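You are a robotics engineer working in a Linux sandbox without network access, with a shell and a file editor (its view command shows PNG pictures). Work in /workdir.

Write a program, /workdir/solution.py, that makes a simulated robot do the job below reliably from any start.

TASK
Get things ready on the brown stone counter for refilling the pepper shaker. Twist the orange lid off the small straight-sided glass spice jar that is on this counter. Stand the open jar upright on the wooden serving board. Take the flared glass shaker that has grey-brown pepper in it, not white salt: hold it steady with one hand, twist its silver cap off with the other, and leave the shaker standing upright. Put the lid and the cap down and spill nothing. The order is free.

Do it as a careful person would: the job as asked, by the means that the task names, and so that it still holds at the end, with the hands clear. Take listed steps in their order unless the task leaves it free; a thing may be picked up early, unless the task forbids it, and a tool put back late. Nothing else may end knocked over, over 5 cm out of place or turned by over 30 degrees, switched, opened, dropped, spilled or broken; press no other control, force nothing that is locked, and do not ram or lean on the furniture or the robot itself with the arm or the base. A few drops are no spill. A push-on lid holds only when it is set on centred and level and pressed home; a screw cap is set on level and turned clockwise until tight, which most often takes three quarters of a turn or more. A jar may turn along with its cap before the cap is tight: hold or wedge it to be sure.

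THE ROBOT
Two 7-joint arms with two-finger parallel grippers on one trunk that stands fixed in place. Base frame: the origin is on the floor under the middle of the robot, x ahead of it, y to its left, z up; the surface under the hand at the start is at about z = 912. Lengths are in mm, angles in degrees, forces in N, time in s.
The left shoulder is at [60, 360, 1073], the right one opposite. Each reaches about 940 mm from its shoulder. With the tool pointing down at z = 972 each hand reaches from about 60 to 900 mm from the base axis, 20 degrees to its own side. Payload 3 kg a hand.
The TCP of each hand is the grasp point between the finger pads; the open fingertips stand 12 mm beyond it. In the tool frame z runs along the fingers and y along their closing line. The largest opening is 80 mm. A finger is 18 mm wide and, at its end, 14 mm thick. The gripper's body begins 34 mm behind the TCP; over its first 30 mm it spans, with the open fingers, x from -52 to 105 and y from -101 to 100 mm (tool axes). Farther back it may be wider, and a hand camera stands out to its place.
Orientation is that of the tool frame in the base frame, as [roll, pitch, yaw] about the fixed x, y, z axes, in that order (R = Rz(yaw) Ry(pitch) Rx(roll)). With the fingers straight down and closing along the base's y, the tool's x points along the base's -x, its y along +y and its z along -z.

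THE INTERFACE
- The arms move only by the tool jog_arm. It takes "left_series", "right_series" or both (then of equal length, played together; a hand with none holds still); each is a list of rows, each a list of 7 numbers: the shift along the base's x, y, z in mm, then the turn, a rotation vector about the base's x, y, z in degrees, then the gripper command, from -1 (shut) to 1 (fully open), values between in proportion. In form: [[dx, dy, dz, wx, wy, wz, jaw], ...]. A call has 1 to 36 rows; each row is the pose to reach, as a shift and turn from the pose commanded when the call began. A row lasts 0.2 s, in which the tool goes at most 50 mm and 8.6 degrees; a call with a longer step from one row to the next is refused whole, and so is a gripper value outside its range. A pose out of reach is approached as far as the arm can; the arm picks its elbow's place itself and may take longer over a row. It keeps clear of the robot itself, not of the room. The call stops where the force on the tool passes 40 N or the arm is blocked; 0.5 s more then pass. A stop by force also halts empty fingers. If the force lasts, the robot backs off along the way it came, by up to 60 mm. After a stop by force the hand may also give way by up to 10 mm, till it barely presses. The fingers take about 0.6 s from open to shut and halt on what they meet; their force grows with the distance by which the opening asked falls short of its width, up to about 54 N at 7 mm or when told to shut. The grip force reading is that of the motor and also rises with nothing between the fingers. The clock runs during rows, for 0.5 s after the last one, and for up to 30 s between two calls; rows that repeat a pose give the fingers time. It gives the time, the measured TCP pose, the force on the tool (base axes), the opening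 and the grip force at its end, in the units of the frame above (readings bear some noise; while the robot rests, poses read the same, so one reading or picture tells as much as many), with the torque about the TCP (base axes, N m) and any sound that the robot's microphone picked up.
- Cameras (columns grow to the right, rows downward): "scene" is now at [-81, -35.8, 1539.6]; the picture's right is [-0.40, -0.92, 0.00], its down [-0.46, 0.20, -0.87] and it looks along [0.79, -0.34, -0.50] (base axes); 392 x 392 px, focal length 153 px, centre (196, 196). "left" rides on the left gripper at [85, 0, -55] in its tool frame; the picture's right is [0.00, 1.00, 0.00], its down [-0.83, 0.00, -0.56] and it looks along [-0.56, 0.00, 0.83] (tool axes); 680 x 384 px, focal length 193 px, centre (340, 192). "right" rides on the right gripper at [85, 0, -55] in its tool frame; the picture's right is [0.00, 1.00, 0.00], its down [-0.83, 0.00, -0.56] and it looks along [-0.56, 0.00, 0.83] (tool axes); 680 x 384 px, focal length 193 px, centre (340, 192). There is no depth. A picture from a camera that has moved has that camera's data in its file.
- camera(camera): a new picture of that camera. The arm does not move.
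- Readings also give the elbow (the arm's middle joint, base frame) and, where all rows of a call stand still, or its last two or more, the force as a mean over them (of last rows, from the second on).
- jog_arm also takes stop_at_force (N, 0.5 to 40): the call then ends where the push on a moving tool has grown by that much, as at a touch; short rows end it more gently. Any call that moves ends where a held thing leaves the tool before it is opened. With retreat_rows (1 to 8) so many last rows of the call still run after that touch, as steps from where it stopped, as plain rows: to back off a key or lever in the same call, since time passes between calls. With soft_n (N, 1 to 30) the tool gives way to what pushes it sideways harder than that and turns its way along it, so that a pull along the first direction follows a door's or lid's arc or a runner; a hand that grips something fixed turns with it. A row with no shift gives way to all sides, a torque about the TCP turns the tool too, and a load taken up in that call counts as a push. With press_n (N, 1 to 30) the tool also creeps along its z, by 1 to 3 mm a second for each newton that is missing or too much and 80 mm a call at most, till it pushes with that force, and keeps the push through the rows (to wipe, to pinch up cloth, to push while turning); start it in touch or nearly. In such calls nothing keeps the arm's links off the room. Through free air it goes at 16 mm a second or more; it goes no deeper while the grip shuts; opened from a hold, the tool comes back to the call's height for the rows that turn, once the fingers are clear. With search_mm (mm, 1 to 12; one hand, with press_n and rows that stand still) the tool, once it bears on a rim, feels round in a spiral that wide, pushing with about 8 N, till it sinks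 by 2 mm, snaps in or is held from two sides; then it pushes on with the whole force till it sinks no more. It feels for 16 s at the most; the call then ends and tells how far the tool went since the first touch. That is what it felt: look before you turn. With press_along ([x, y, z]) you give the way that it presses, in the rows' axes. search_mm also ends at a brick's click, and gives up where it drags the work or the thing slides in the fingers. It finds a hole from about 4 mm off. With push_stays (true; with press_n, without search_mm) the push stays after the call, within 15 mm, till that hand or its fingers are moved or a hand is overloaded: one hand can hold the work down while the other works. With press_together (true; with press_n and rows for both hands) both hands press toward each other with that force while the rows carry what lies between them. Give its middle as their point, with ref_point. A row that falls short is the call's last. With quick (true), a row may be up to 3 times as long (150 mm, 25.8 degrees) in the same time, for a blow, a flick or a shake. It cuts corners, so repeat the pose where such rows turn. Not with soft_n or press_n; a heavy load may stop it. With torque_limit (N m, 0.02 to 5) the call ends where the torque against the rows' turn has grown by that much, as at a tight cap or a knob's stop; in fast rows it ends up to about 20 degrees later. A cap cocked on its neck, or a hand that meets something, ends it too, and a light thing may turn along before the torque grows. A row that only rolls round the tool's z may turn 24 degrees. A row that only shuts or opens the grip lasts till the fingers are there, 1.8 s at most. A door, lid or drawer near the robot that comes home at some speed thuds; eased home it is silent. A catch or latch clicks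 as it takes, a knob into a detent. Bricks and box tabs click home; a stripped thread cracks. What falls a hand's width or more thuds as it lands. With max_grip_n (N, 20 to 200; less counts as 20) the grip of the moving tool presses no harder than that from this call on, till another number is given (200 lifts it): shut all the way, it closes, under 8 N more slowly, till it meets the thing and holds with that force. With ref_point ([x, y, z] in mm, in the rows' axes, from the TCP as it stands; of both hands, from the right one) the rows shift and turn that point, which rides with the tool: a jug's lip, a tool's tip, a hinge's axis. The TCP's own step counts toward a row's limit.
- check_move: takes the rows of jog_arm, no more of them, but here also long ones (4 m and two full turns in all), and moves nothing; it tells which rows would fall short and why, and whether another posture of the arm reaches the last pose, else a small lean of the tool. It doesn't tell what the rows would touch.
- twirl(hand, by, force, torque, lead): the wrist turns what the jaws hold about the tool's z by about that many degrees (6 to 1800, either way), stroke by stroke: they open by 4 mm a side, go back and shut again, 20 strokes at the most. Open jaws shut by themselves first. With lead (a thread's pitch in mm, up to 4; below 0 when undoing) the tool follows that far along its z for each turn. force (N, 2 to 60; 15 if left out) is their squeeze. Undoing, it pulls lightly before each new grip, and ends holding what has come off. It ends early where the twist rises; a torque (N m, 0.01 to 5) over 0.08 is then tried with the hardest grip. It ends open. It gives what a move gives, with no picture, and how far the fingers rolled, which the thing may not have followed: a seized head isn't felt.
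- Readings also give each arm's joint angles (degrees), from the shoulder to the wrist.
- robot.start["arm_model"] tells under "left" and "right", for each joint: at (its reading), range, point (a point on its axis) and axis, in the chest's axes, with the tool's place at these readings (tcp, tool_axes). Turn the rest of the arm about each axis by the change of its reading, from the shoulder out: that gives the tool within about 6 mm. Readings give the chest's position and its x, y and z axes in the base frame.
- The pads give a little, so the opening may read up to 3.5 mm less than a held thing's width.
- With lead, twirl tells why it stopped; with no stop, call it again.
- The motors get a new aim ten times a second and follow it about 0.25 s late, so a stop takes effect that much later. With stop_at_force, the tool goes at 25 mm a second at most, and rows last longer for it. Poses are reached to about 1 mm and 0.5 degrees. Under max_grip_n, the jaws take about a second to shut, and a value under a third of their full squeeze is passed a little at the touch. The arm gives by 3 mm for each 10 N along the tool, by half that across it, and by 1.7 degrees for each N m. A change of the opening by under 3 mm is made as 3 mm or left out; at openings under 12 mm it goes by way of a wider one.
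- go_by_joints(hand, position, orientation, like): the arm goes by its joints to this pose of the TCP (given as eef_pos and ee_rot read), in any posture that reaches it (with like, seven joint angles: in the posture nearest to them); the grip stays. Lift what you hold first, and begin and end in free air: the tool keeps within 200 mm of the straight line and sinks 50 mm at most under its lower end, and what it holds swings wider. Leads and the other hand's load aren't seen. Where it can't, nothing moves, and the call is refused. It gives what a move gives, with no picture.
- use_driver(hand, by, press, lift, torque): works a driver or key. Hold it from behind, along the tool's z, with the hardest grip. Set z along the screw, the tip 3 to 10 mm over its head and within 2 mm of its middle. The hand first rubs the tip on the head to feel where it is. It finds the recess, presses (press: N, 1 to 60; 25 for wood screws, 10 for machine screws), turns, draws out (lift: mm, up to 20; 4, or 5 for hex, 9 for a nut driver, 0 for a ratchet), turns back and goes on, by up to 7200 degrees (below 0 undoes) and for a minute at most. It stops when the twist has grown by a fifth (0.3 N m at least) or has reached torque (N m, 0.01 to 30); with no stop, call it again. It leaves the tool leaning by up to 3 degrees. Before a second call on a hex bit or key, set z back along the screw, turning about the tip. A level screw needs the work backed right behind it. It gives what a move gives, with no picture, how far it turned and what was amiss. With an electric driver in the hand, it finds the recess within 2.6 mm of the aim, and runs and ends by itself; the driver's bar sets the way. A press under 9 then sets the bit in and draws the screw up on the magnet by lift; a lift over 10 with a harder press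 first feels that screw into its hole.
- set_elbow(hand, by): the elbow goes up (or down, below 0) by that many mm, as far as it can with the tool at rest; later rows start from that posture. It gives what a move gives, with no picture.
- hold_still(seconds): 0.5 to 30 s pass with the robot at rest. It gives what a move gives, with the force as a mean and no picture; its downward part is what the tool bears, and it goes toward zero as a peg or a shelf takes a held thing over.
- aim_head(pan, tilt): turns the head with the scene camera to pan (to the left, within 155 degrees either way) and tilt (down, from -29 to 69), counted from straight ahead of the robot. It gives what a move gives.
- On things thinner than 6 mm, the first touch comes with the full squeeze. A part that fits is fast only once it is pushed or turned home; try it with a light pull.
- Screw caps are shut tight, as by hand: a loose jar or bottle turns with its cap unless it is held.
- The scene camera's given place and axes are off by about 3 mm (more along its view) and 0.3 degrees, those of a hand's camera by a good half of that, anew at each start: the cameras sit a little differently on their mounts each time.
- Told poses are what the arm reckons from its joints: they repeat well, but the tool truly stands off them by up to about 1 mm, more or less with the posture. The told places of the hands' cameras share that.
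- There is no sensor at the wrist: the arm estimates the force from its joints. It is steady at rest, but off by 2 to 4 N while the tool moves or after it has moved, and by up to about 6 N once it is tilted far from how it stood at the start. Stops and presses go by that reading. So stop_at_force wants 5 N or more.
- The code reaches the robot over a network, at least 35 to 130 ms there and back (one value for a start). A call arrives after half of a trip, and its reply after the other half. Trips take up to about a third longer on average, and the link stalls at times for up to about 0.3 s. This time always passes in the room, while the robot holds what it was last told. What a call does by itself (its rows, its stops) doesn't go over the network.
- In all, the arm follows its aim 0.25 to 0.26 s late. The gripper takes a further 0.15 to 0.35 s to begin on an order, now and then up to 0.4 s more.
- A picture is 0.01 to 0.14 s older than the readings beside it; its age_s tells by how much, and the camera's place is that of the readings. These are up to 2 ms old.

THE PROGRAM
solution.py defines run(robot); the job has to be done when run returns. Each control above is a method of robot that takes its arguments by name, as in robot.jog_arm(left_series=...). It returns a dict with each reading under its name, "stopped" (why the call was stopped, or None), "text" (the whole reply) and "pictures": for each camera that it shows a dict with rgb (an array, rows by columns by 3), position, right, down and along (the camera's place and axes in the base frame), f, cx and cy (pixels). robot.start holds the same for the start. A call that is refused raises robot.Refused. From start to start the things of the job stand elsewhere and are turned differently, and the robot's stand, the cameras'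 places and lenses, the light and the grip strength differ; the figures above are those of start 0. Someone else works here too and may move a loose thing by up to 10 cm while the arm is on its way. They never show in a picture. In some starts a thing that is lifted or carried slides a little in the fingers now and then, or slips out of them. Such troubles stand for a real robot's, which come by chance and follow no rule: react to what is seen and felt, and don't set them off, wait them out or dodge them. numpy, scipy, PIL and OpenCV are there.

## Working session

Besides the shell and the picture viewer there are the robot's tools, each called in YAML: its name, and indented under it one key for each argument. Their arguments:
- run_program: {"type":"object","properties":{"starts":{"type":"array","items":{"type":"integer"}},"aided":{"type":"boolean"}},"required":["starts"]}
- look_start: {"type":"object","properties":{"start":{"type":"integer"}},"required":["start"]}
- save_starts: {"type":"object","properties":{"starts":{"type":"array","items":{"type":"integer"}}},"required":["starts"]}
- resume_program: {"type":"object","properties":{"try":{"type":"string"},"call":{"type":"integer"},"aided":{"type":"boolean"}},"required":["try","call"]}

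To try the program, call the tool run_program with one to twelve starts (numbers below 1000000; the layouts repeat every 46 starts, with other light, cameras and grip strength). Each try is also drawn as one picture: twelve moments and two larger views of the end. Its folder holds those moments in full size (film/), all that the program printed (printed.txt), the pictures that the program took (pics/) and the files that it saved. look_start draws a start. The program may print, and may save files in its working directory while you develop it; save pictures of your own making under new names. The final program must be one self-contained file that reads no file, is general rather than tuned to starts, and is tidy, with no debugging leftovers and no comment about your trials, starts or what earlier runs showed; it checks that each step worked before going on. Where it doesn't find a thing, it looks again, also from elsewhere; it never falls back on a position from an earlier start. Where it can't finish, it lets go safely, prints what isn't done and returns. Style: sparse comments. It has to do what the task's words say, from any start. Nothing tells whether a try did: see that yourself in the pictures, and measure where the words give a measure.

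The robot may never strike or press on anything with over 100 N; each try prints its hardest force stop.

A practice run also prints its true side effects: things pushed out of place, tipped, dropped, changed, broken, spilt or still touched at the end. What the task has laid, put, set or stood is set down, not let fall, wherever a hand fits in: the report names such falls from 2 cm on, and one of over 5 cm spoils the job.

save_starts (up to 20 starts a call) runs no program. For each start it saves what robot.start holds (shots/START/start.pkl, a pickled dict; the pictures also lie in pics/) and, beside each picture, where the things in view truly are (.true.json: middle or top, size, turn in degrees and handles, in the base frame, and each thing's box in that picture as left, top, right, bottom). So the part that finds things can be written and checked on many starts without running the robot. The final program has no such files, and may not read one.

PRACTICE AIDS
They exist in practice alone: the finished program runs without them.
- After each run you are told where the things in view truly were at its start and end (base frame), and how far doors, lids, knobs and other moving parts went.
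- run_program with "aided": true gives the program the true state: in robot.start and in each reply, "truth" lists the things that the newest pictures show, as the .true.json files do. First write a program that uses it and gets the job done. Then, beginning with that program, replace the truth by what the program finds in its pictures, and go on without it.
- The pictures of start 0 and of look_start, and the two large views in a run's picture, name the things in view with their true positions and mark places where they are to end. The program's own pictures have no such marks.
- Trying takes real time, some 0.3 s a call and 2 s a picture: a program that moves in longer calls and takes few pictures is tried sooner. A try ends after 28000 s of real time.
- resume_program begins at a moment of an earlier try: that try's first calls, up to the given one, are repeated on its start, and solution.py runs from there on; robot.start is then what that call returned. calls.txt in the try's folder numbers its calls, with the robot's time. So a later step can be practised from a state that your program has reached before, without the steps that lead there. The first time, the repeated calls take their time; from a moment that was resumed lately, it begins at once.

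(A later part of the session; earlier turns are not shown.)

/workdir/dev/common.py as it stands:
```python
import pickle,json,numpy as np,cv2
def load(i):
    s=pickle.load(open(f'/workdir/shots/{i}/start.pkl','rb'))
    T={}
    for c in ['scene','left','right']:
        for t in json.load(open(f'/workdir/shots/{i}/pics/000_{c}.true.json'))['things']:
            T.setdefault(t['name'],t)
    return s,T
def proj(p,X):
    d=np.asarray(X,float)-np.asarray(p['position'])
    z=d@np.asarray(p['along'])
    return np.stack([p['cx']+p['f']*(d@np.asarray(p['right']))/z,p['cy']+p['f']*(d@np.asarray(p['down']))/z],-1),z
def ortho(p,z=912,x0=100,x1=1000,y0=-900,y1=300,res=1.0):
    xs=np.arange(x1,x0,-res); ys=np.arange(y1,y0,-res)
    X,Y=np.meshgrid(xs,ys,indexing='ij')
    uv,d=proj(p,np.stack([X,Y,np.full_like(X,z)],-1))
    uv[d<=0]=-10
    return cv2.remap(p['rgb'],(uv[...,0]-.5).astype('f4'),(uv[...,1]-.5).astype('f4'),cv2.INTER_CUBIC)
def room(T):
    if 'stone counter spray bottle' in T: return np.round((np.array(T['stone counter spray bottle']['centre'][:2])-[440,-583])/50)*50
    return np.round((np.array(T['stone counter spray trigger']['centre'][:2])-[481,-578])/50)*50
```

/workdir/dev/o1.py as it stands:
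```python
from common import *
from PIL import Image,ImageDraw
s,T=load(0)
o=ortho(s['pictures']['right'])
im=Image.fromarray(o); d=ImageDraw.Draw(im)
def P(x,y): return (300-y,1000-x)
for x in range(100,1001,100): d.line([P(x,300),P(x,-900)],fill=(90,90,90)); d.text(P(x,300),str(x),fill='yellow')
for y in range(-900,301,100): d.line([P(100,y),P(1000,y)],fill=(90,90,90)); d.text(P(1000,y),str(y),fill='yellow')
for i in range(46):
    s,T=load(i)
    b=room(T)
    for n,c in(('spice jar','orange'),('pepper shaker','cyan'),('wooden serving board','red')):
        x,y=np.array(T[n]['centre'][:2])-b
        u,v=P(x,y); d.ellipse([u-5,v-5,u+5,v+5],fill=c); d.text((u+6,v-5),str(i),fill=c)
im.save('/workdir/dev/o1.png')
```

```bash
cd /workdir/dev; python3 - <<'E'
import re
s=open('common.py').read()
s=s[:s.index('def room')]
s+='''REF={'stone counter spray bottle':(440,-583),'stone counter spray trigger':(481,-578),'kettle whistle cap':(700,77),'blue sponge':(279,-697),'kettle lid':(700,200)}
def room(T):
    for n,r in REF.items():
        if n in T: return np.round((np.array(T[n]['centre'][:2])-r)/50)*50
    print(list(T)); return np.zeros(2)
'''
open('common.py','w').write(s)
E
python3 o1.py; python3 -c "
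from common import *
import collections
print(collections.Counter(tuple(room(load(i)[1])) for i in range(46)))
print([ (i,load(i)[0]['pictures']['right']['f'],load(i)[0]['pictures']['left']['f'],load(i)[0]['pictures']['scene']['f']) for i in range(20)])
"
```

```text
Counter({(np.float64(50.0), np.float64(0.0)): 16, (np.float64(0.0), np.float64(0.0)): 12, (np.float64(100.0), np.float64(-0.0)): 9, (np.float64(50.0), np.float64(-50.0)): 3, (np.float64(100.0), np.float64(-50.0)): 3, (np.float64(0.0), np.float64(-50.0)): 2, (np.float64(150.0), np.float64(-0.0)): 1})
[(0, 193.4, 193.4, 153.0), (1, 193.4, 193.4, 193.8), (2, 193.4, 193.4, 146.3), (3, 193.4, 193.4, 163.6), (4, 193.4, 193.4, 169.3), (5, 193.4, 193.4, 200.7), (6, 193.4, 193.4, 147.1), (7, 193.4, 193.4, 156.4), (8, 193.4, 193.4, 151.0), (9, 193.4, 193.4, 154.9), (10, 193.4, 193.4, 149.6), (11, 193.4, 193.4, 148.2), (12, 193.4, 193.4, 202.2), (13, 193.4, 193.4, 149.9), (14, 193.4, 193.4, 182.2), (15, 193.4, 193.4, 147.3), (16, 193.4, 193.4, 177.1), (17, 193.4, 193.4, 164.9), (18, 193.4, 193.4, 153.3), (19, 193.4, 193.4, 158.0)]
```

View /workdir/dev/o1.png

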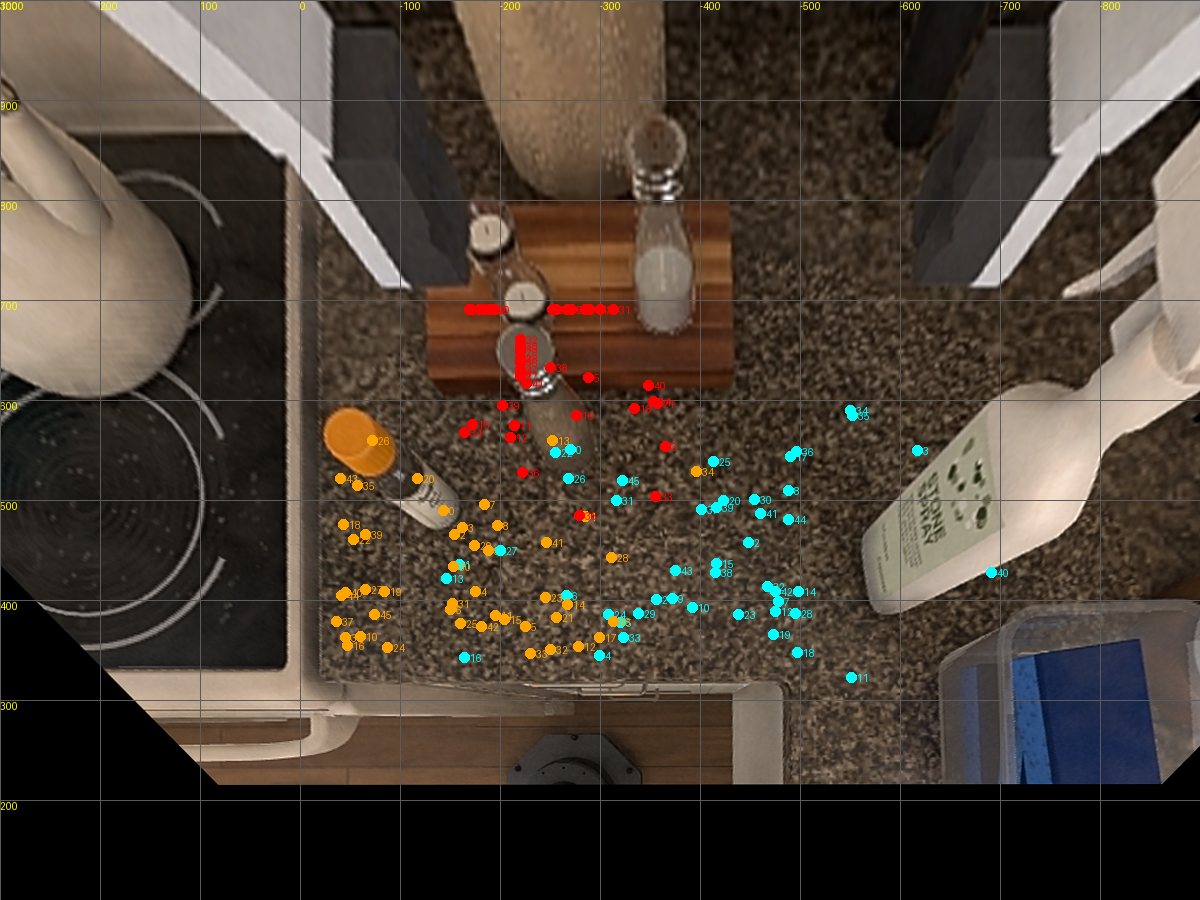

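```bash
cd /workdir; cat > dev/kin.py <<'E'
import numpy as np, pickle
from scipy.spatial.transform import Rotation as Rot
from scipy.optimize import least_squares
S=pickle.load(open('/workdir/shots/0/start.pkl','rb'))
AM=S['arm_model']; CH=np.array(S['chest position'])
def fk(h,q):
    m=AM[h]; R=np.eye(3); t=np.zeros(3); pts=[]
    for k in range(7):
        p=np.array(m['point'][k]); a=np.array(m['axis'][k]); a=a/np.linalg.norm(a)
        pts.append(R@p+t+CH)
        Rk=Rot.from_rotvec(a*np.radians(q[k]-m['at'][k])).as_matrix()
        t=R@(p-Rk@p)+t; R=R@Rk
    return R@np.array(m['tcp'])+t+CH, R@np.array(m['tool_axes']).T, np.array(pts)
def ik(h,p,R,q0,w=0.02):
    rg=np.array(AM[h]['range'])
    def f(q):
        pp,RR,_=fk(h,q)
        return np.r_[pp-p,200*Rot.from_matrix(RR@R.T).as_rotvec(),w*(q-q0)]
    r=least_squares(f,np.clip(q0,rg[:,0]+3.1,rg[:,1]-3.1),bounds=(rg[:,0]+3,rg[:,1]-3))
    return r.x,np.linalg.norm(r.fun[:6])
def side(az,cam=-1):
    z=np.array([np.cos(np.radians(az)),np.sin(np.radians(az)),0]); x=np.array([0,0,cam*1.]); return np.c_[x,np.cross(z,x),z]
if __name__=='__main__':
    np.set_printoptions(precision=0,suppress=True,linewidth=200)
    rng=np.random.default_rng(0)
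    for az in(-45,-70,-90):
      print(az)
      for k in range(8):
        q0=np.array(AM['left']['at'])+rng.normal(0,40,7)*(k>0)
        q,e=ik('left',np.array([430,-200,1100.]),side(az),q0)
        p,R,pts=fk('left',q)
        print(q,round(e,1),'elbow',pts[3],'wrist',pts[4])
E
cd dev; python3 kin.py
cat > ../solution.py <<'E'
import numpy as np, time, pickle
from scipy.spatial.transform import Rotation as Rot

def side(az,cam=-1):
    z=np.array([np.cos(np.radians(az)),np.sin(np.radians(az)),0]); x=np.array([0,0,cam*1.]); return np.c_[x,np.cross(z,x),z]
def down(yaw=0,pitch=0):
    return Rot.from_euler('z',yaw,degrees=True).as_matrix()@Rot.from_euler('y',pitch,degrees=True).as_matrix()@np.diag([-1.,1,-1])
class B:
    def __init__(s,robot):
        s.r=robot; s.last=robot.start; s.jaw={'left':1,'right':1}
    def pose(s,h):
        return np.array(s.last[h+'_eef_pos']),Rot.from_euler('xyz',s.last[h+'_ee_rot'],degrees=True).as_matrix()
    def call(s,name,**k):
        t=time.time()
        r=getattr(s.r,name)(**k)
        print('==',name,{a:b for a,b in k.items() if 'series' not in a},round(time.time()-t,1),list(r.get('pictures',{})),flush=True)
        print(r['text'])
        if 'left_eef_pos' in r: s.last=r
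        return r
    def move(s,h,p=None,R=None,jaw=None,step=40,turn=7,**k):
        p0,R0=s.pose(h)
        if jaw is not None: s.jaw[h]=jaw
        d=np.zeros(3) if p is None else np.array(p)-p0
        w=np.zeros(3) if R is None else np.degrees(Rot.from_matrix(R@R0.T).as_rotvec())
        n=max(1,int(np.ceil(max(np.linalg.norm(d)/step,np.linalg.norm(w)/turn))))
        rows=[[*map(float,d*(i+1)/n),*map(float,w*(i+1)/n),s.jaw[h]] for i in range(n)]
        return s.call('jog_arm',**{h+'_series':rows},**k)
def run(robot):
    b=B(robot)
    print([a for a in dir(robot) if not a.startswith('_')])
    b.move('right',[400,-350,1200],down(0,-45))
    b.call('camera',camera='right')
    b.move('right',[400,-350,1250],down(0,-100))
    b.call('camera',camera='right')
    b.move('right',[400,-420,1250],down(0,-100))
    b.call('camera',camera='right')
    b.move('right',[430,-400,1230],down(0,0))
    b.move('left',[430,-100,1140],side(-70))
    b.call('camera',camera='left')
    b.call('camera',camera='right')
    b.call('camera',camera='scene')
    b.move('left',[430,-200,1140],side(-90))
    b.call('camera',camera='left')
    b.call('camera',camera='right')
    b.call('camera',camera='scene')
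    b.move('right',[430,-200,1210],down(0,0))
    b.call('camera',camera='left')
    b.call('camera',camera='right')
    b.call('camera',camera='scene')
E
```

```text
-45
[131.  79. -89. 129.   0. -30.  78.] 46.5 elbow [ -82.   73. 1135.] wrist [ 295.  -29. 1095.]
[131.  79. -89. 129.   0. -30.  78.] 46.5 elbow [ -82.   73. 1135.] wrist [ 295.  -29. 1095.]
[-43. -96.  86. 118. 161.  27. -67.] 15.5 elbow [-114.   85. 1046.] wrist [ 221. -117. 1084.]
[131.  78. -89. 129.   0. -30.  78.] 46.5 elbow [ -82.   73. 1135.] wrist [ 295.  -29. 1095.]
[ -21.   51.   88.  127. -161.   57.  116.] 12.0 elbow [ 322.  372. 1268.] wrist [ 334.   -3. 1153.]
[131.  79. -89. 129.   0. -30.  78.] 46.5 elbow [ -82.   73. 1135.] wrist [ 295.  -29. 1095.]
[ 72.  79.   7.   9. -88.  79.  82.] 261.5 elbow [ 152.   47. 1051.] wrist [ 275. -314. 1144.]
[131.  79. -89. 129.   0. -30.  78.] 46.5 elbow [ -82.   73. 1135.] wrist [ 295.  -29. 1095.]
-70
[-18.  80.  90. 129.  -0. -30. -80.] 40.4 elbow [ 382.  379. 1127.] wrist [ 324.   -8. 1094.]
[  43.    7.   11.  124.  156.   43. -164.] 0.0 elbow [ 138.  266. 1376.] wrist [ 336.  -14. 1185.]
[  31.    8.   23.  124.  156.   43. -165.] 0.1 elbow [ 145.  271. 1376.] wrist [ 338.  -13. 1185.]
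[-18.  80.  90. 129.  -0. -30. -80.] 40.4 elbow [ 382.  379. 1127.] wrist [ 324.   -8. 1094.]
[-24.  80.  90. 116. 161.  22. 116.] 25.0 elbow [ 378.  411. 1128.] wrist [ 446.   25. 1113.]
[ 103.   11.  -51.  125.  157.   47. -155.] 0.1 elbow [  96.  237. 1373.] wrist [ 324.  -18. 1180.]
[-18.  80.  90. 129.  -0. -30. -80.] 40.4 elbow [ 382.  379. 1127.] wrist [ 324.   -8. 1094.]
[ -49.  -36.   98.  127.  161.   56. -132.] 0.2 elbow [  -6.  160. 1322.] wrist [ 298.  -28. 1159.]
-90
[  42.   10.    6.  122.  126.   56. -144.] 0.1 elbow [ 155.  262. 1370.] wrist [ 379.    7. 1172.]
[-14.  64.  69. 118. -65. -30.  -9.] 0.0 elbow [ 367.  357. 1184.] wrist [ 417.    7. 1013.]
[ 78.  62. -58. 115.  83. 176. 116.] 402.3 elbow [ 193.   83. 1183.] wrist [515. 133. 963.]
[-14.  64.  69. 118. -65. -30.  -9.] 0.0 elbow [ 367.  357. 1184.] wrist [ 417.    7. 1013.]
[  37.   10.   11.  122.  126.   55. -145.] 0.0 elbow [ 158.  265. 1370.] wrist [ 379.    7. 1172.]
[  19.   12.   30.  122.  125.   53. -147.] 0.0 elbow [ 173.  277. 1368.] wrist [ 382.    7. 1174.]
[-14.  64.  69. 118. -65. -30.  -9.] 0.1 elbow [ 367.  357. 1184.] wrist [ 417.    7. 1013.]
[  40.   10.    9.  122.  126.   56. -145.] 0.0 elbow [ 157.  264. 1370.] wrist [ 379.    7. 1172.]
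```

run_program:
  starts: [0]
  aided: true

```text
start 0: the program ran to its end; ended at 19 s after 19 calls; force stops 0; side effects: none; picture: runs/004_start0/film.png
truly, at the start (base frame, mm): spice jar middle [490.0, -143.0, 962.0], turned -30.0 degrees; wooden serving board middle [691.0, -285.0, 922.0], turned -88.0 degrees; pepper shaker middle [551.0, -270.0, 961.0], turned -70.0 degrees; stone counter spray trigger middle [481.0, -578.0, 1123.0], turned to -0.0 degrees (shut 0.0, open 24.0); stone counter spray bottle middle [440.0, -583.0, 1034.0], turned -172.0 degrees; pepper shaker cap middle [551.0, -270.0, 1007.0], turned -70.0 degrees; lid middle [490.0, -143.0, 1006.0], turned -30.0 degrees; kettle whistle cap middle [700.0, 77.0, 1045.0], turned to -0.0 degrees (shut 0.0, open 70.0); salt shaker cap middle [669.0, -367.0, 1027.0], turned -90.0 degrees; kettle lid middle [700.0, 200.0, 1062.0], turned -90.0 degrees; salt shaker middle [669.0, -367.0, 981.0], turned -90.0 degrees; stovetop kettle middle [700.0, 182.0, 1050.0], turned -90.0 degrees; blue sponge middle [279.0, -697.0, 991.0]; right front knob middle [877.0, 51.0, 1127.0], turned to 0.0 degrees (shut 0.0, open 300.0); blue sponge middle [259.0, -708.0, 961.0]; tealight middle [659.0, -241.0, 943.0], turned -20.0 degrees
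truly, at the end (base frame, mm): spice jar middle [490.0, -143.0, 962.0], turned -30.0 degrees; wooden serving board middle [691.0, -285.0, 922.0], turned -88.0 degrees; pepper shaker middle [551.0, -270.0, 961.0], turned -70.0 degrees; lid middle [490.0, -143.0, 1006.0], turned -30.0 degrees; pepper shaker cap middle [551.0, -270.0, 1007.0], turned -70.0 degrees; tealight middle [659.0, -241.0, 943.0], turned -20.0 degrees; glass tealight holder middle [659.0, -241.0, 945.0], turned -90.0 degrees; salt shaker cap middle [669.0, -367.0, 1027.0], turned -90.0 degrees; salt shaker middle [669.0, -367.0, 981.0], turned -90.0 degrees; tealight middle [717.0, -210.0, 944.0], turned -90.0 degrees; glass tealight holder middle [717.0, -210.0, 945.0], turned -90.0 degrees; cream silicone spatula middle [812.0, -260.0, 1075.0], turned -147.0 degrees; stone counter spray trigger middle [481.0, -578.0, 1123.0], turned to -0.0 degrees (shut 0.0, open 24.0); black serving spoon middle [805.0, -311.0, 1098.0], turned -169.0 degrees; kettle whistle cap middle [700.0, 77.0, 1045.0], turned to -0.0 degrees (shut 0.0, open 70.0); stone counter spray bottle middle [440.0, -583.0, 1034.0], turned -172.0 degrees
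truly, parts that move: stone counter spray trigger turns from 0 (shut) to 24 (open) degrees: -0 at the start, -0 to -0 on the way, -0 at the end; kettle whistle cap turns from 0 (shut) to 70 (open) degrees: -0 at the start, -0 to -0 on the way, -0 at the end; right front knob turns from 0 (shut) to 300 (open) degrees: 0 at the start, 0 to 0 on the way, 0 at the end; right rear knob turns from 0 (shut) to 300 (open) degrees: 0 at the start, 0 to 0 on the way, 0 at the end
ist_force: [0.6, -0.1, 0.5]
right_ft_torque: [-0.14, 0.13, -0.13]
right_width: 79.9
right_grasp_force: 0.0
right_joint angles: [42.6, -42.9, -33.1, 126.6, -22.1, 90.9, 16.4]
right_elbow: [-31.0, -505.1, 1350.9]
left joints allow a turn about the tool's z of: [110.0, -270.0]
chest position: [-0.1, 0.1, 1073.0]
chest axes: [[1.0, 0.0, 0.0002], [0.0, 1.0, -0.0001], [-0.0002, 0.0001, 1.0]]
head pan, tilt: [-23.3, 30.0]
== camera {'camera': 'left'} 2.3 ['left']
taken
== camera {'camera': 'right'} 1.3 ['right']
taken
== camera {'camera': 'scene'} 0.9 ['scene']
taken
== jog_arm {} 3.8 []
clock: 16.8
left_eef_pos: [430.8, -200.1, 1139.2]
left_ee_rot: [-10.5, 90.0, -100.4]
left_wrist_force: [-0.2, 3.3, -0.1]
left_ft_torque: [0.3, 0.06, 0.0]
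left_width: 79.9
left_grasp_force: 0.1
left_joint angles: [8.4, 9.0, 41.8, 120.7, 122.7, 49.8, -142.5]
left_elbow: [161.0, 290.1, 1375.0]
right_eef_pos: [430.2, -400.0, 1229.6]
right_ee_rot: [-179.9, 0.5, -179.8]
right_wrist_force: [-0.1, -0.5, 0.9]
right_ft_torque: [-0.12, 0.16, -0.04]
right_width: 79.9
right_grasp_force: 0.1
right_joint angles: [42.6, -43.0, -33.1, 126.7, -22.1, 90.8, 16.5]
right_elbow: [-31.0, -505.1, 1350.9]
left joints allow a turn about the tool's z of: [60.0, -360.0]
chest position: [0.3, -0.2, 1073.0]
chest axes: [[1.0, -0.0001, -0.0001], [0.0001, 1.0, 0.0001], [0.0001, -0.0001, 1.0]]
head pan, tilt: [-23.3, 30.0]
== camera {'camera': 'left'} 1.5 ['left']
taken
== camera {'camera': 'right'} 1.3 ['right']
taken
== camera {'camera': 'scene'} 1.0 ['scene']
taken
== jog_arm {} 5.1 []
clock: 18.8
left_eef_pos: [430.7, -200.0, 1139.4]
left_ee_rot: [170.6, 90.0, 80.6]
left_wrist_force: [0.6, 2.5, -0.3]
left_ft_torque: [0.21, 0.04, -0.21]
left_width: 79.9
left_grasp_force: 0.0
left_joint angles: [8.4, 9.0, 41.7, 120.7, 122.6, 49.8, -142.4]
left_elbow: [161.0, 290.0, 1376.0]
right_eef_pos: [429.8, -200.1, 1210.0]
right_ee_rot: [-179.8, -0.5, 179.6]
right_wrist_force: [-0.7, -0.5, 0.4]
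right_ft_torque: [0.01, -0.1, -0.05]
right_width: 79.9
right_grasp_force: 0.1
right_joint angles: [51.2, -30.4, -21.5, 125.8, -10.6, 83.5, 34.1]
right_elbow: [25.0, -452.0, 1384.0]
right joints allow a turn about the tool's z of: [90.0, -300.0]
chest position: [-0.1, -0.4, 1073.0]
chest axes: [[1.0, 0.0, 0.0002], [0.0, 1.0, 0.0004], [-0.0002, -0.0004, 1.0]]
head pan, tilt: [-23.3, 30.0]
== camera {'camera': 'left'} 1.4 ['left']
taken
== camera {'camera': 'right'} 1.2 ['right']
taken
== camera {'camera': 'scene'} 0.9 ['scene']
taken
```

```bash
cd /workdir; ls runs/004_start0 runs/004_start0/*/; cat runs/004_start0/calls.txt; head -40 runs/004_start0/printed.txt
cat > dev/mp.py <<'E'
import sys
from PIL import Image, ImageDraw
out=sys.argv[1]; nc=int(sys.argv[2]); fs=sys.argv[3:]
ims=[Image.open(f).convert('RGB') for f in fs]
w=max(i.size[0] for i in ims); h=max(i.size[1] for i in ims)
nr=(len(ims)+nc-1)//nc
M=Image.new('RGB',(w*nc,h*nr))
for k,im in enumerate(ims):
    ImageDraw.Draw(im).text((4,4),fs[k].split('/')[-1],fill=(255,255,0))
    M.paste(im,((k%nc)*w,(k//nc)*h))
M.save(out)
E
python3 dev/mp.py dev/m1.png 3 $(ls runs/004_start0/pics/*.png | tail -12)
```

```text
runs/004_start0:
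calls.txt
film
film.png
pics
printed.txt
solution.py

runs/004_start0/film/:
00_0s.png
01_6s.png
02_6s.png
03_15s.png
04_15s.png
05_16s.png
06_16s.png
07_17s.png
08_17s.png
09_19s.png
10_19s.png
11_19s.png

runs/004_start0/pics/:
000_left.json
000_left.png
000_right.json
000_right.png
000_scene.json
000_scene.png
002_right.json
002_right.png
004_right.json
004_right.png
007_right.json
007_right.png
011_left.json
011_left.png
012_right.json
012_right.png
013_scene.json
013_scene.png
015_left.json
015_left.png
016_right.json
016_right.png
017_scene.json
017_scene.png
019_left.json
019_left.png
020_right.json
020_right.png
021_scene.json
021_scene.png
1 2.0 s jog_arm
2 2.1 s camera
3 4.8 s jog_arm
4 4.8 s camera
5 5.8 s jog_arm
6 5.9 s camera
7 10.0 s jog_arm
8 15.3 s jog_arm
9 15.3 s camera
10 15.4 s camera
11 15.5 s camera
12 16.8 s jog_arm
13 16.9 s camera
14 16.9 s camera
15 17.0 s camera
16 18.8 s jog_arm
17 18.9 s camera
18 18.9 s camera
19 19.0 s camera
['Refused', 'start']
== jog_arm {} 5.6 []
clock: 2.0
left_eef_pos: [484.1, 27.3, 1297.3]
left_ee_rot: [180.0, 0.1, 179.8]
left_wrist_force: [-0.3, 0.4, -0.7]
left_ft_torque: [-0.07, -0.07, 0.06]
left_width: 79.9
left_grasp_force: 0.0
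left_joint angles: [30.7, -1.4, 7.3, 86.8, 0.1, 94.6, 37.9]
left_elbow: [117.9, 312.9, 1391.1]
right_eef_pos: [399.9, -349.8, 1200.1]
right_ee_rot: [-179.9, 44.9, 180.0]
right_wrist_force: [2.1, -0.8, 1.7]
right_ft_torque: [-0.09, 0.05, -0.14]
right_width: 79.9
right_grasp_force: 0.1
right_joint angles: [2.1, -67.7, 0.0, 167.6, -2.7, 35.2, 3.6]
right_elbow: [-201.1, -369.9, 1269.1]
right joints allow a turn about the tool's z of: [160.0, -260.0]
chest position: [0.1, 0.2, 1073.0]
chest axes: [[1.0, 0.0, -0.0001], [0.0, 1.0, -0.0002], [0.0001, 0.0002, 1.0]]
head pan, tilt: [-23.3, 30.0]
== camera {'camera': 'right'} 1.8 ['right']
taken
== jog_arm {} 5.6 []
clock: 4.8
left_eef_pos: [483.9, 27.4, 1297.5]
left_ee_rot: [180.0, 0.1, 179.8]
left_wrist_force: [0.9, 0.0, -0.8]
left_ft_torque: [-0.08, 0.14, 0.12]
left_width: 79.9
left_grasp_force: 0.1
left_joint angles: [30.7, -1.5, 7.3, 86.8, 0.1, 94.6, 37.9]
left_elbow: [117.9, 312.9, 1391.1]
right_eef_pos: [400.1, -350.0, 1250.3]
right_ee_rot: [-1.0, 79.6, -0.7]
right_wrist_force: [4.0, -2.0, 0.9]
right_ft_torque: [-0.13, -0.27, -0.39]
right_width: 79.9
```

View /workdir/dev/m1.png

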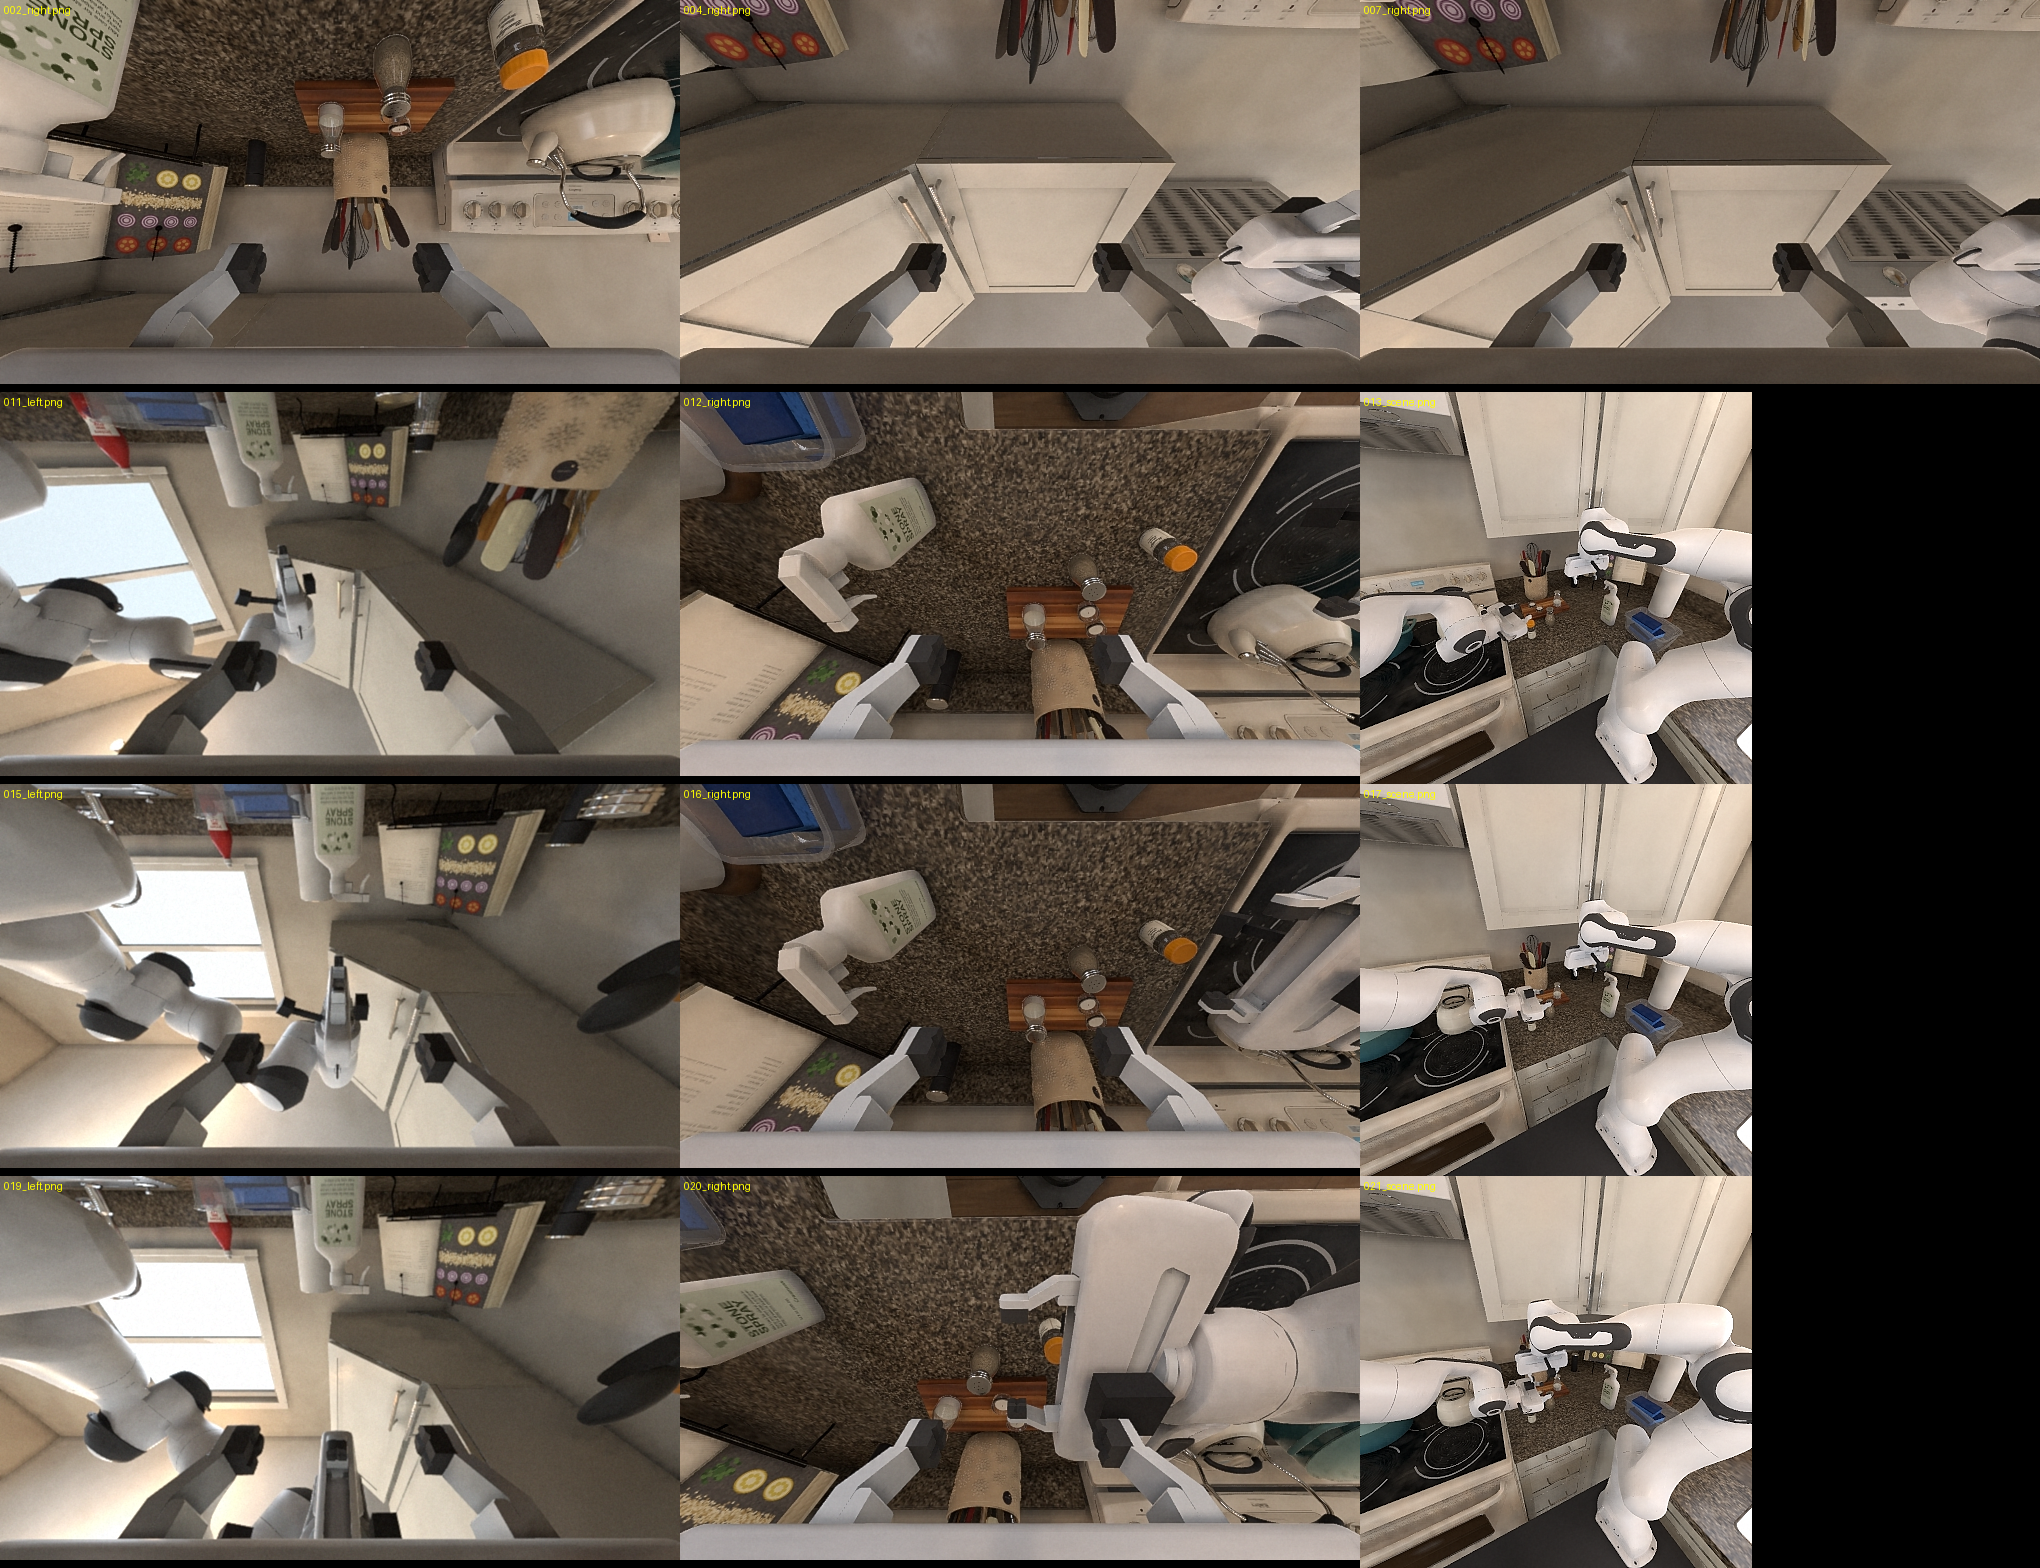

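View /workdir/runs/004_start0/film.png

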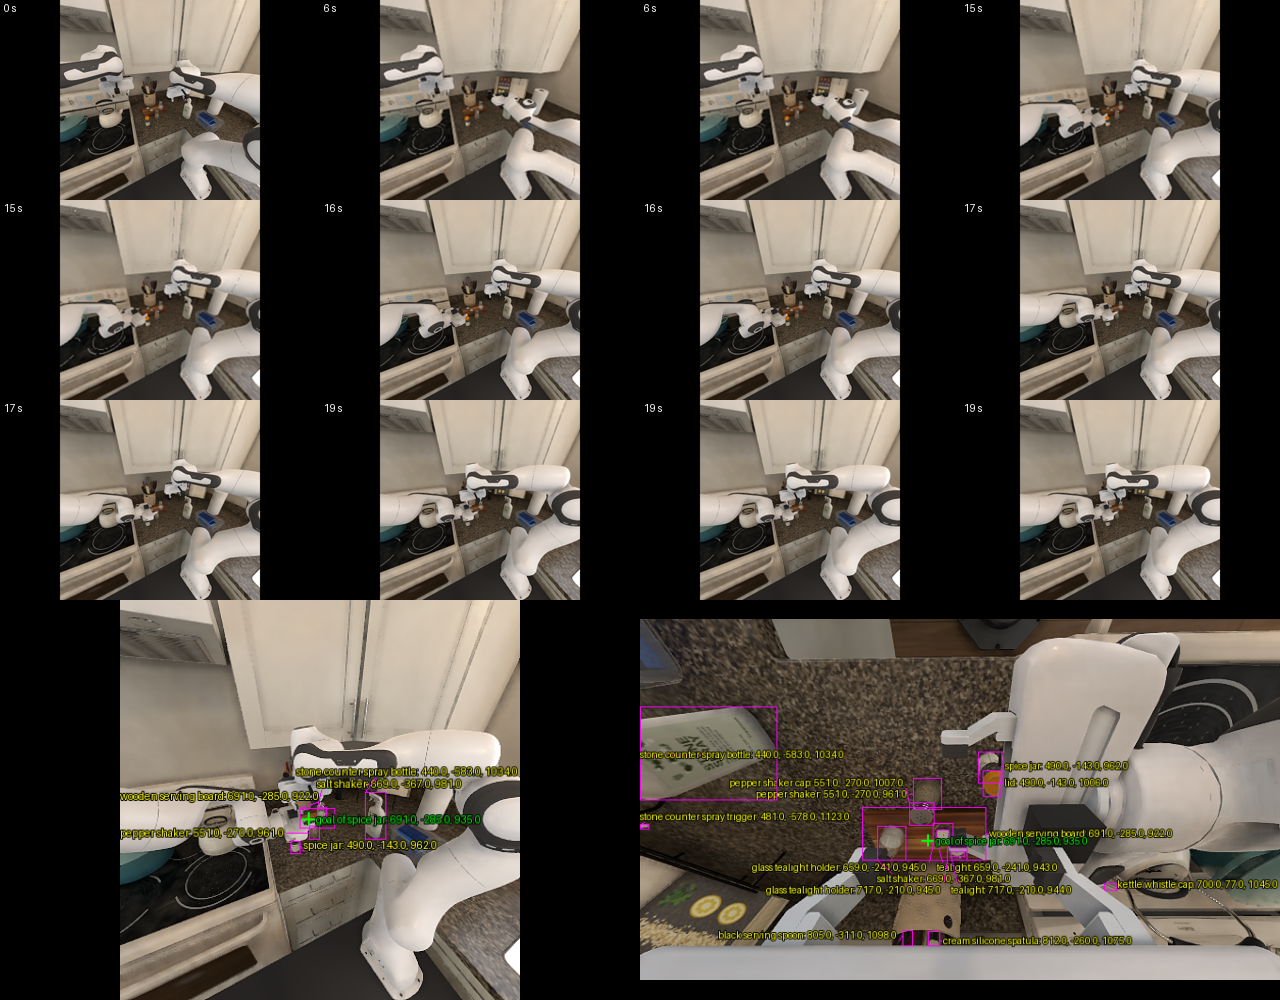

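```bash
cd /workdir/dev; cat >> common.py <<'E'
from PIL import Image
def pic(path):
    p=json.load(open(path.replace('.png','.json')))
    for k in('position','right','down','along'): p[k]=np.array(p[k],float)
    p['rgb']=np.array(Image.open(path).convert('RGB')); return p
def ray(p,u,v):
    d=p['along']+p['right']*(u-p['cx'])/p['f']+p['down']*(v-p['cy'])/p['f']; return d/np.linalg.norm(d)
def tri(obs):
    A=np.zeros((3,3));b=np.zeros(3)
    for p,u,v in obs:
        d=ray(p,u,v);M=np.eye(3)-np.outer(d,d);A+=M;b+=M@p['position']
    return np.linalg.solve(A,b)
def plane_view(p,o,ex,ey,w,h,res):
    a,b=np.meshgrid(np.arange(w)*res,np.arange(h)*res)
    X=np.array(o,float)+a[...,None]*np.array(ex)+b[...,None]*np.array(ey)
    uv,d=proj(p,X); uv[d<=0]=-10
    return cv2.remap(p['rgb'],(uv[...,0]-.5).astype('f4'),(uv[...,1]-.5).astype('f4'),cv2.INTER_CUBIC)
E
cat > t1.py <<'E'
from common import *
from PIL import ImageDraw
D='/workdir/runs/004_start0/pics/'
a=pic(D+'004_right.png');b=pic(D+'007_right.png');c=pic(D+'015_left.png');s=pic(D+'017_scene.png')
print(tri([(a,1174-680,162),(b,1890-1360,165),(c,650*0+ 0,0)][:2]))
print(tri([(a,917-680,163),(b,1633-1360,164),(c,418,991-784)]))
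print(tri([(a,1117-680,103),(b,1818-1360,105)]))
print(tri([(a,950-680,104),(b,1657-1360,106)]))
# bottom of cabinets
def onz(p,u,v,z): d=ray(p,u,v); return p['position']+d*(z-p['position'][2])/d[2]
for z in(1370,):
    print(onz(a,0,262,z),onz(b,0,277,z),onz(c,331,951-784,z))
v=plane_view(c,[430+150,-400,1230+200],[-1,0,0],[0,0,-1],900,750,1/3)
im=Image.fromarray(v);d=ImageDraw.Draw(im)
for k in range(0,300,20):
    d.line([(k*3+30,0),(k*3+30,750)],fill=(0,120,0)); d.text((k*3+32,0),str(k+10-150),fill='red')
    d.line([(0,k*3),(900,k*3)],fill=(0,120,0)); d.text((0,k*3),str(200-k),fill='red')
im.save('m1.png')
E
python3 t1.py
```

```text
[ 680.63362654  -37.32209368 1387.89749538]
[ 629.61030819 -528.32564062 1354.69860623]
[1061.85105753   -6.71528435 1408.81635413]
[ 914.03773329 -540.5692064  1358.53780418]
[ 464.88888843 -737.26958482 1370.        ] [ 448.35695903 -792.12250601 1370.        ] [ 397.50170471 -765.5900627  1370.        ]
```

View /workdir/dev/m1.png

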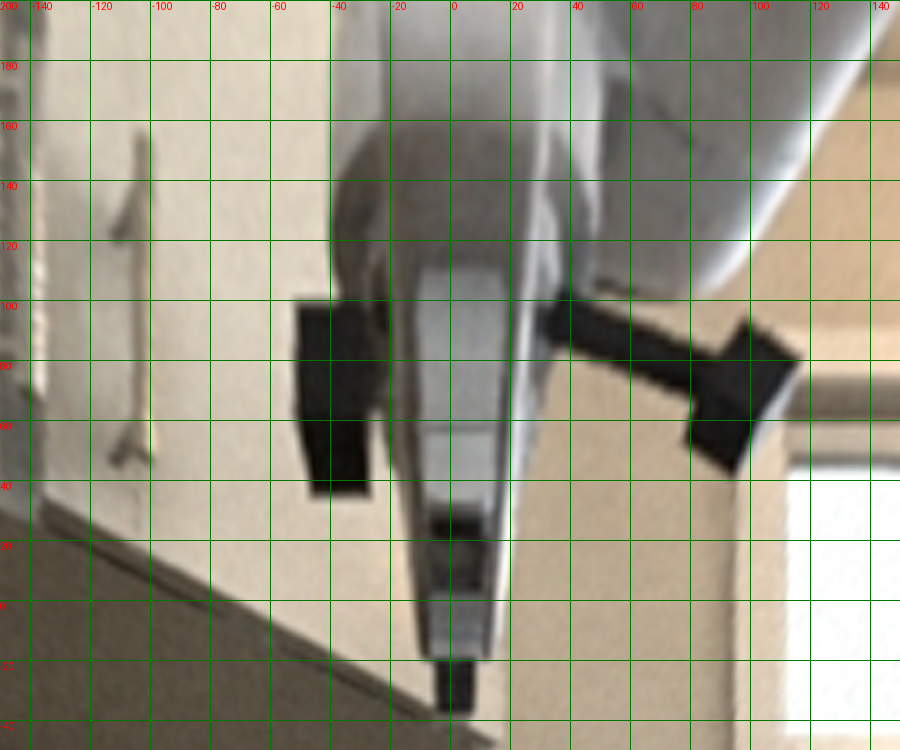

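```bash
cd /workdir; cat > dev/base.py <<'E'
import numpy as np, time, pickle
from scipy.spatial.transform import Rotation as Rot

def side(az,cam=-1):
    z=np.array([np.cos(np.radians(az)),np.sin(np.radians(az)),0]); x=np.array([0,0,cam*1.]); return np.c_[x,np.cross(z,x),z]
def down(yaw=0,pitch=0):
    return Rot.from_euler('z',yaw,degrees=True).as_matrix()@Rot.from_euler('y',pitch,degrees=True).as_matrix()@np.diag([-1.,1,-1])
STD=('clock','left_','right_','chest','head pan','left joints allow','right joints allow')
class B:
    def __init__(s,robot):
        s.r=robot; s.last=robot.start; s.jaw={'left':1,'right':1}; s.T={}; s.upd(robot.start); s.n=0
    def upd(s,r):
        t=r.get('truth')
        if t:
            if isinstance(t,dict): t=t.get('things',t)
            for k in t: s.T[k['name']]=k
    def pose(s,h):
        return np.array(s.last[h+'_eef_pos']),Rot.from_euler('xyz',s.last[h+'_ee_rot'],degrees=True).as_matrix()
    def call(s,name,**k):
        r=getattr(s.r,name)(**k); s.n+=1
        s.upd(r)
        if 'left_eef_pos' in r:
            s.last=r
            extra=[l for l in r['text'].split('\n') if not l.startswith(STD)]
            print(s.n,name,{a:b for a,b in k.items() if 'series' not in a},'t',r['clock'],*[f"{h[0].upper()} {r[h+'_eef_pos']} w{r[h+'_width']} g{r[h+'_grasp_force']} F{r[h+'_wrist_force']} M{r[h+'_ft_torque']}" for h in('left','right')],'STOP '+str(r['stopped']) if r['stopped'] else '',extra,flush=True)
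        return r
    def look(s,*cams,names=()):
        for c in cams: s.call('camera',camera=c)
        print('   truth',[(n,s.T[n]['centre'],s.T[n].get('tilt'),s.T[n].get('yaw')) for n in names if n in s.T])
    def move(s,h,p=None,R=None,jaw=None,step=40,turn=7,hold=0,**k):
        p0,R0=s.pose(h)
        if jaw is not None: s.jaw[h]=jaw
        d=np.zeros(3) if p is None else np.array(p)-p0
        w=np.zeros(3) if R is None else np.degrees(Rot.from_matrix(R@R0.T).as_rotvec())
        n=max(1,int(np.ceil(max(np.linalg.norm(d)/step,np.linalg.norm(w)/turn))))
        rows=[[*map(float,d*(i+1)/n),*map(float,w*(i+1)/n),s.jaw[h]] for i in range(n)]
        rows+=[rows[-1]]*hold
        return s.call('jog_arm',**{h+'_series':rows},**k)
E
cat dev/base.py - > solution.py <<'E'
def run(robot):
    b=B(robot)
    ST=np.array([430,-200,1140.])
    b.move('left',ST+[0,150,0],side(-90))
    spots=[[400,-330],[400,-400]]
    for k,(body,cap) in enumerate((('spice jar','lid'),('pepper shaker','pepper shaker cap'))):
        N=(body,cap)
        p=np.array(b.T[body]['centre'])
        b.move('left',ST+[0,220,0],side(-90),jaw=1)
        b.move('right',[p[0],p[1],1100],down(),jaw=1); b.look('right',names=N)
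        b.move('right',[p[0],p[1],1040],down()); b.look('right',names=N)
        b.move('right',[p[0],p[1],1008],down(),step=15); b.look('right',names=N)
        b.move('right',jaw=-1,hold=2); b.look('right',names=N)
        b.move('right',[p[0],p[1],1040],down(),step=15); b.look('right',names=N)
        b.move('right',[p[0],p[1],ST[2]+56],down(),step=25); b.look('right',names=N)
        b.move('right',ST+[0,0,56],down(),step=25); b.look('right','left',names=N)
        b.move('left',ST+[0,80,0],side(-90),step=25); b.look('left',names=N)
        b.move('left',ST,side(-90),step=20); b.look('right','left',names=N)
        b.move('left',jaw=-1,hold=2); b.look('right','left','scene',names=N)
        b.call('twirl',hand='right',by=-720,force=40,torque=1.5,lead=-3); b.look('right','left',names=N)
        if b.last['right_width']>b.T[cap]['size'][0]+2:
            b.call('twirl',hand='right',by=-720,force=40,torque=1.5,lead=-3); b.look('right','left',names=N)
        b.jaw['right']=-1
        b.move('right',b.pose('right')[0]+[0,0,30],step=5,stop_at_force=12); b.look('right','left',names=N)
        b.move('right',[*spots[k],ST[2]+90],down())
        b.move('right',[*spots[k],945],down()); b.look('right',names=N)
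        b.move('right',[*spots[k],915],down(),step=5,stop_at_force=6); b.look('right',names=N)
        b.move('right',jaw=1,hold=2)
        b.move('right',[*spots[k],ST[2]+100],down()); b.look('right',names=N)
        b.move('right',ST+[0,0,100],down()); b.look('right','left',names=N)
        b.move('right',ST+[0,0,35],down(),step=15); b.look('right','left',names=N)
        b.move('right',jaw=-1,hold=2)
        b.move('left',jaw=1,hold=2); b.look('right','left',names=N)
        b.move('left',ST+[0,220,0],side(-90))
        g=[640,-305,932] if k==0 else [p[0],p[1],912]
        b.move('right',[g[0]-100,g[1],ST[2]+35],down(),step=25)
        b.move('right',[g[0]-100,g[1],1140],down(),step=25)
        b.move('right',[g[0],g[1],g[2]+120],down(),step=25);b.look('right',names=N)
        b.move('right',[g[0],g[1],g[2]+60],down(),step=5,stop_at_force=6);b.look('right',names=N)
        b.move('right',jaw=1,hold=2)
        b.move('right',[g[0],g[1],g[2]+125],down(),step=25);b.look('right',names=N)
        b.move('right',[g[0]-100,g[1],g[2]+170],down(),step=25);b.look('right',names=N)
E
```

```text
(no output)
```

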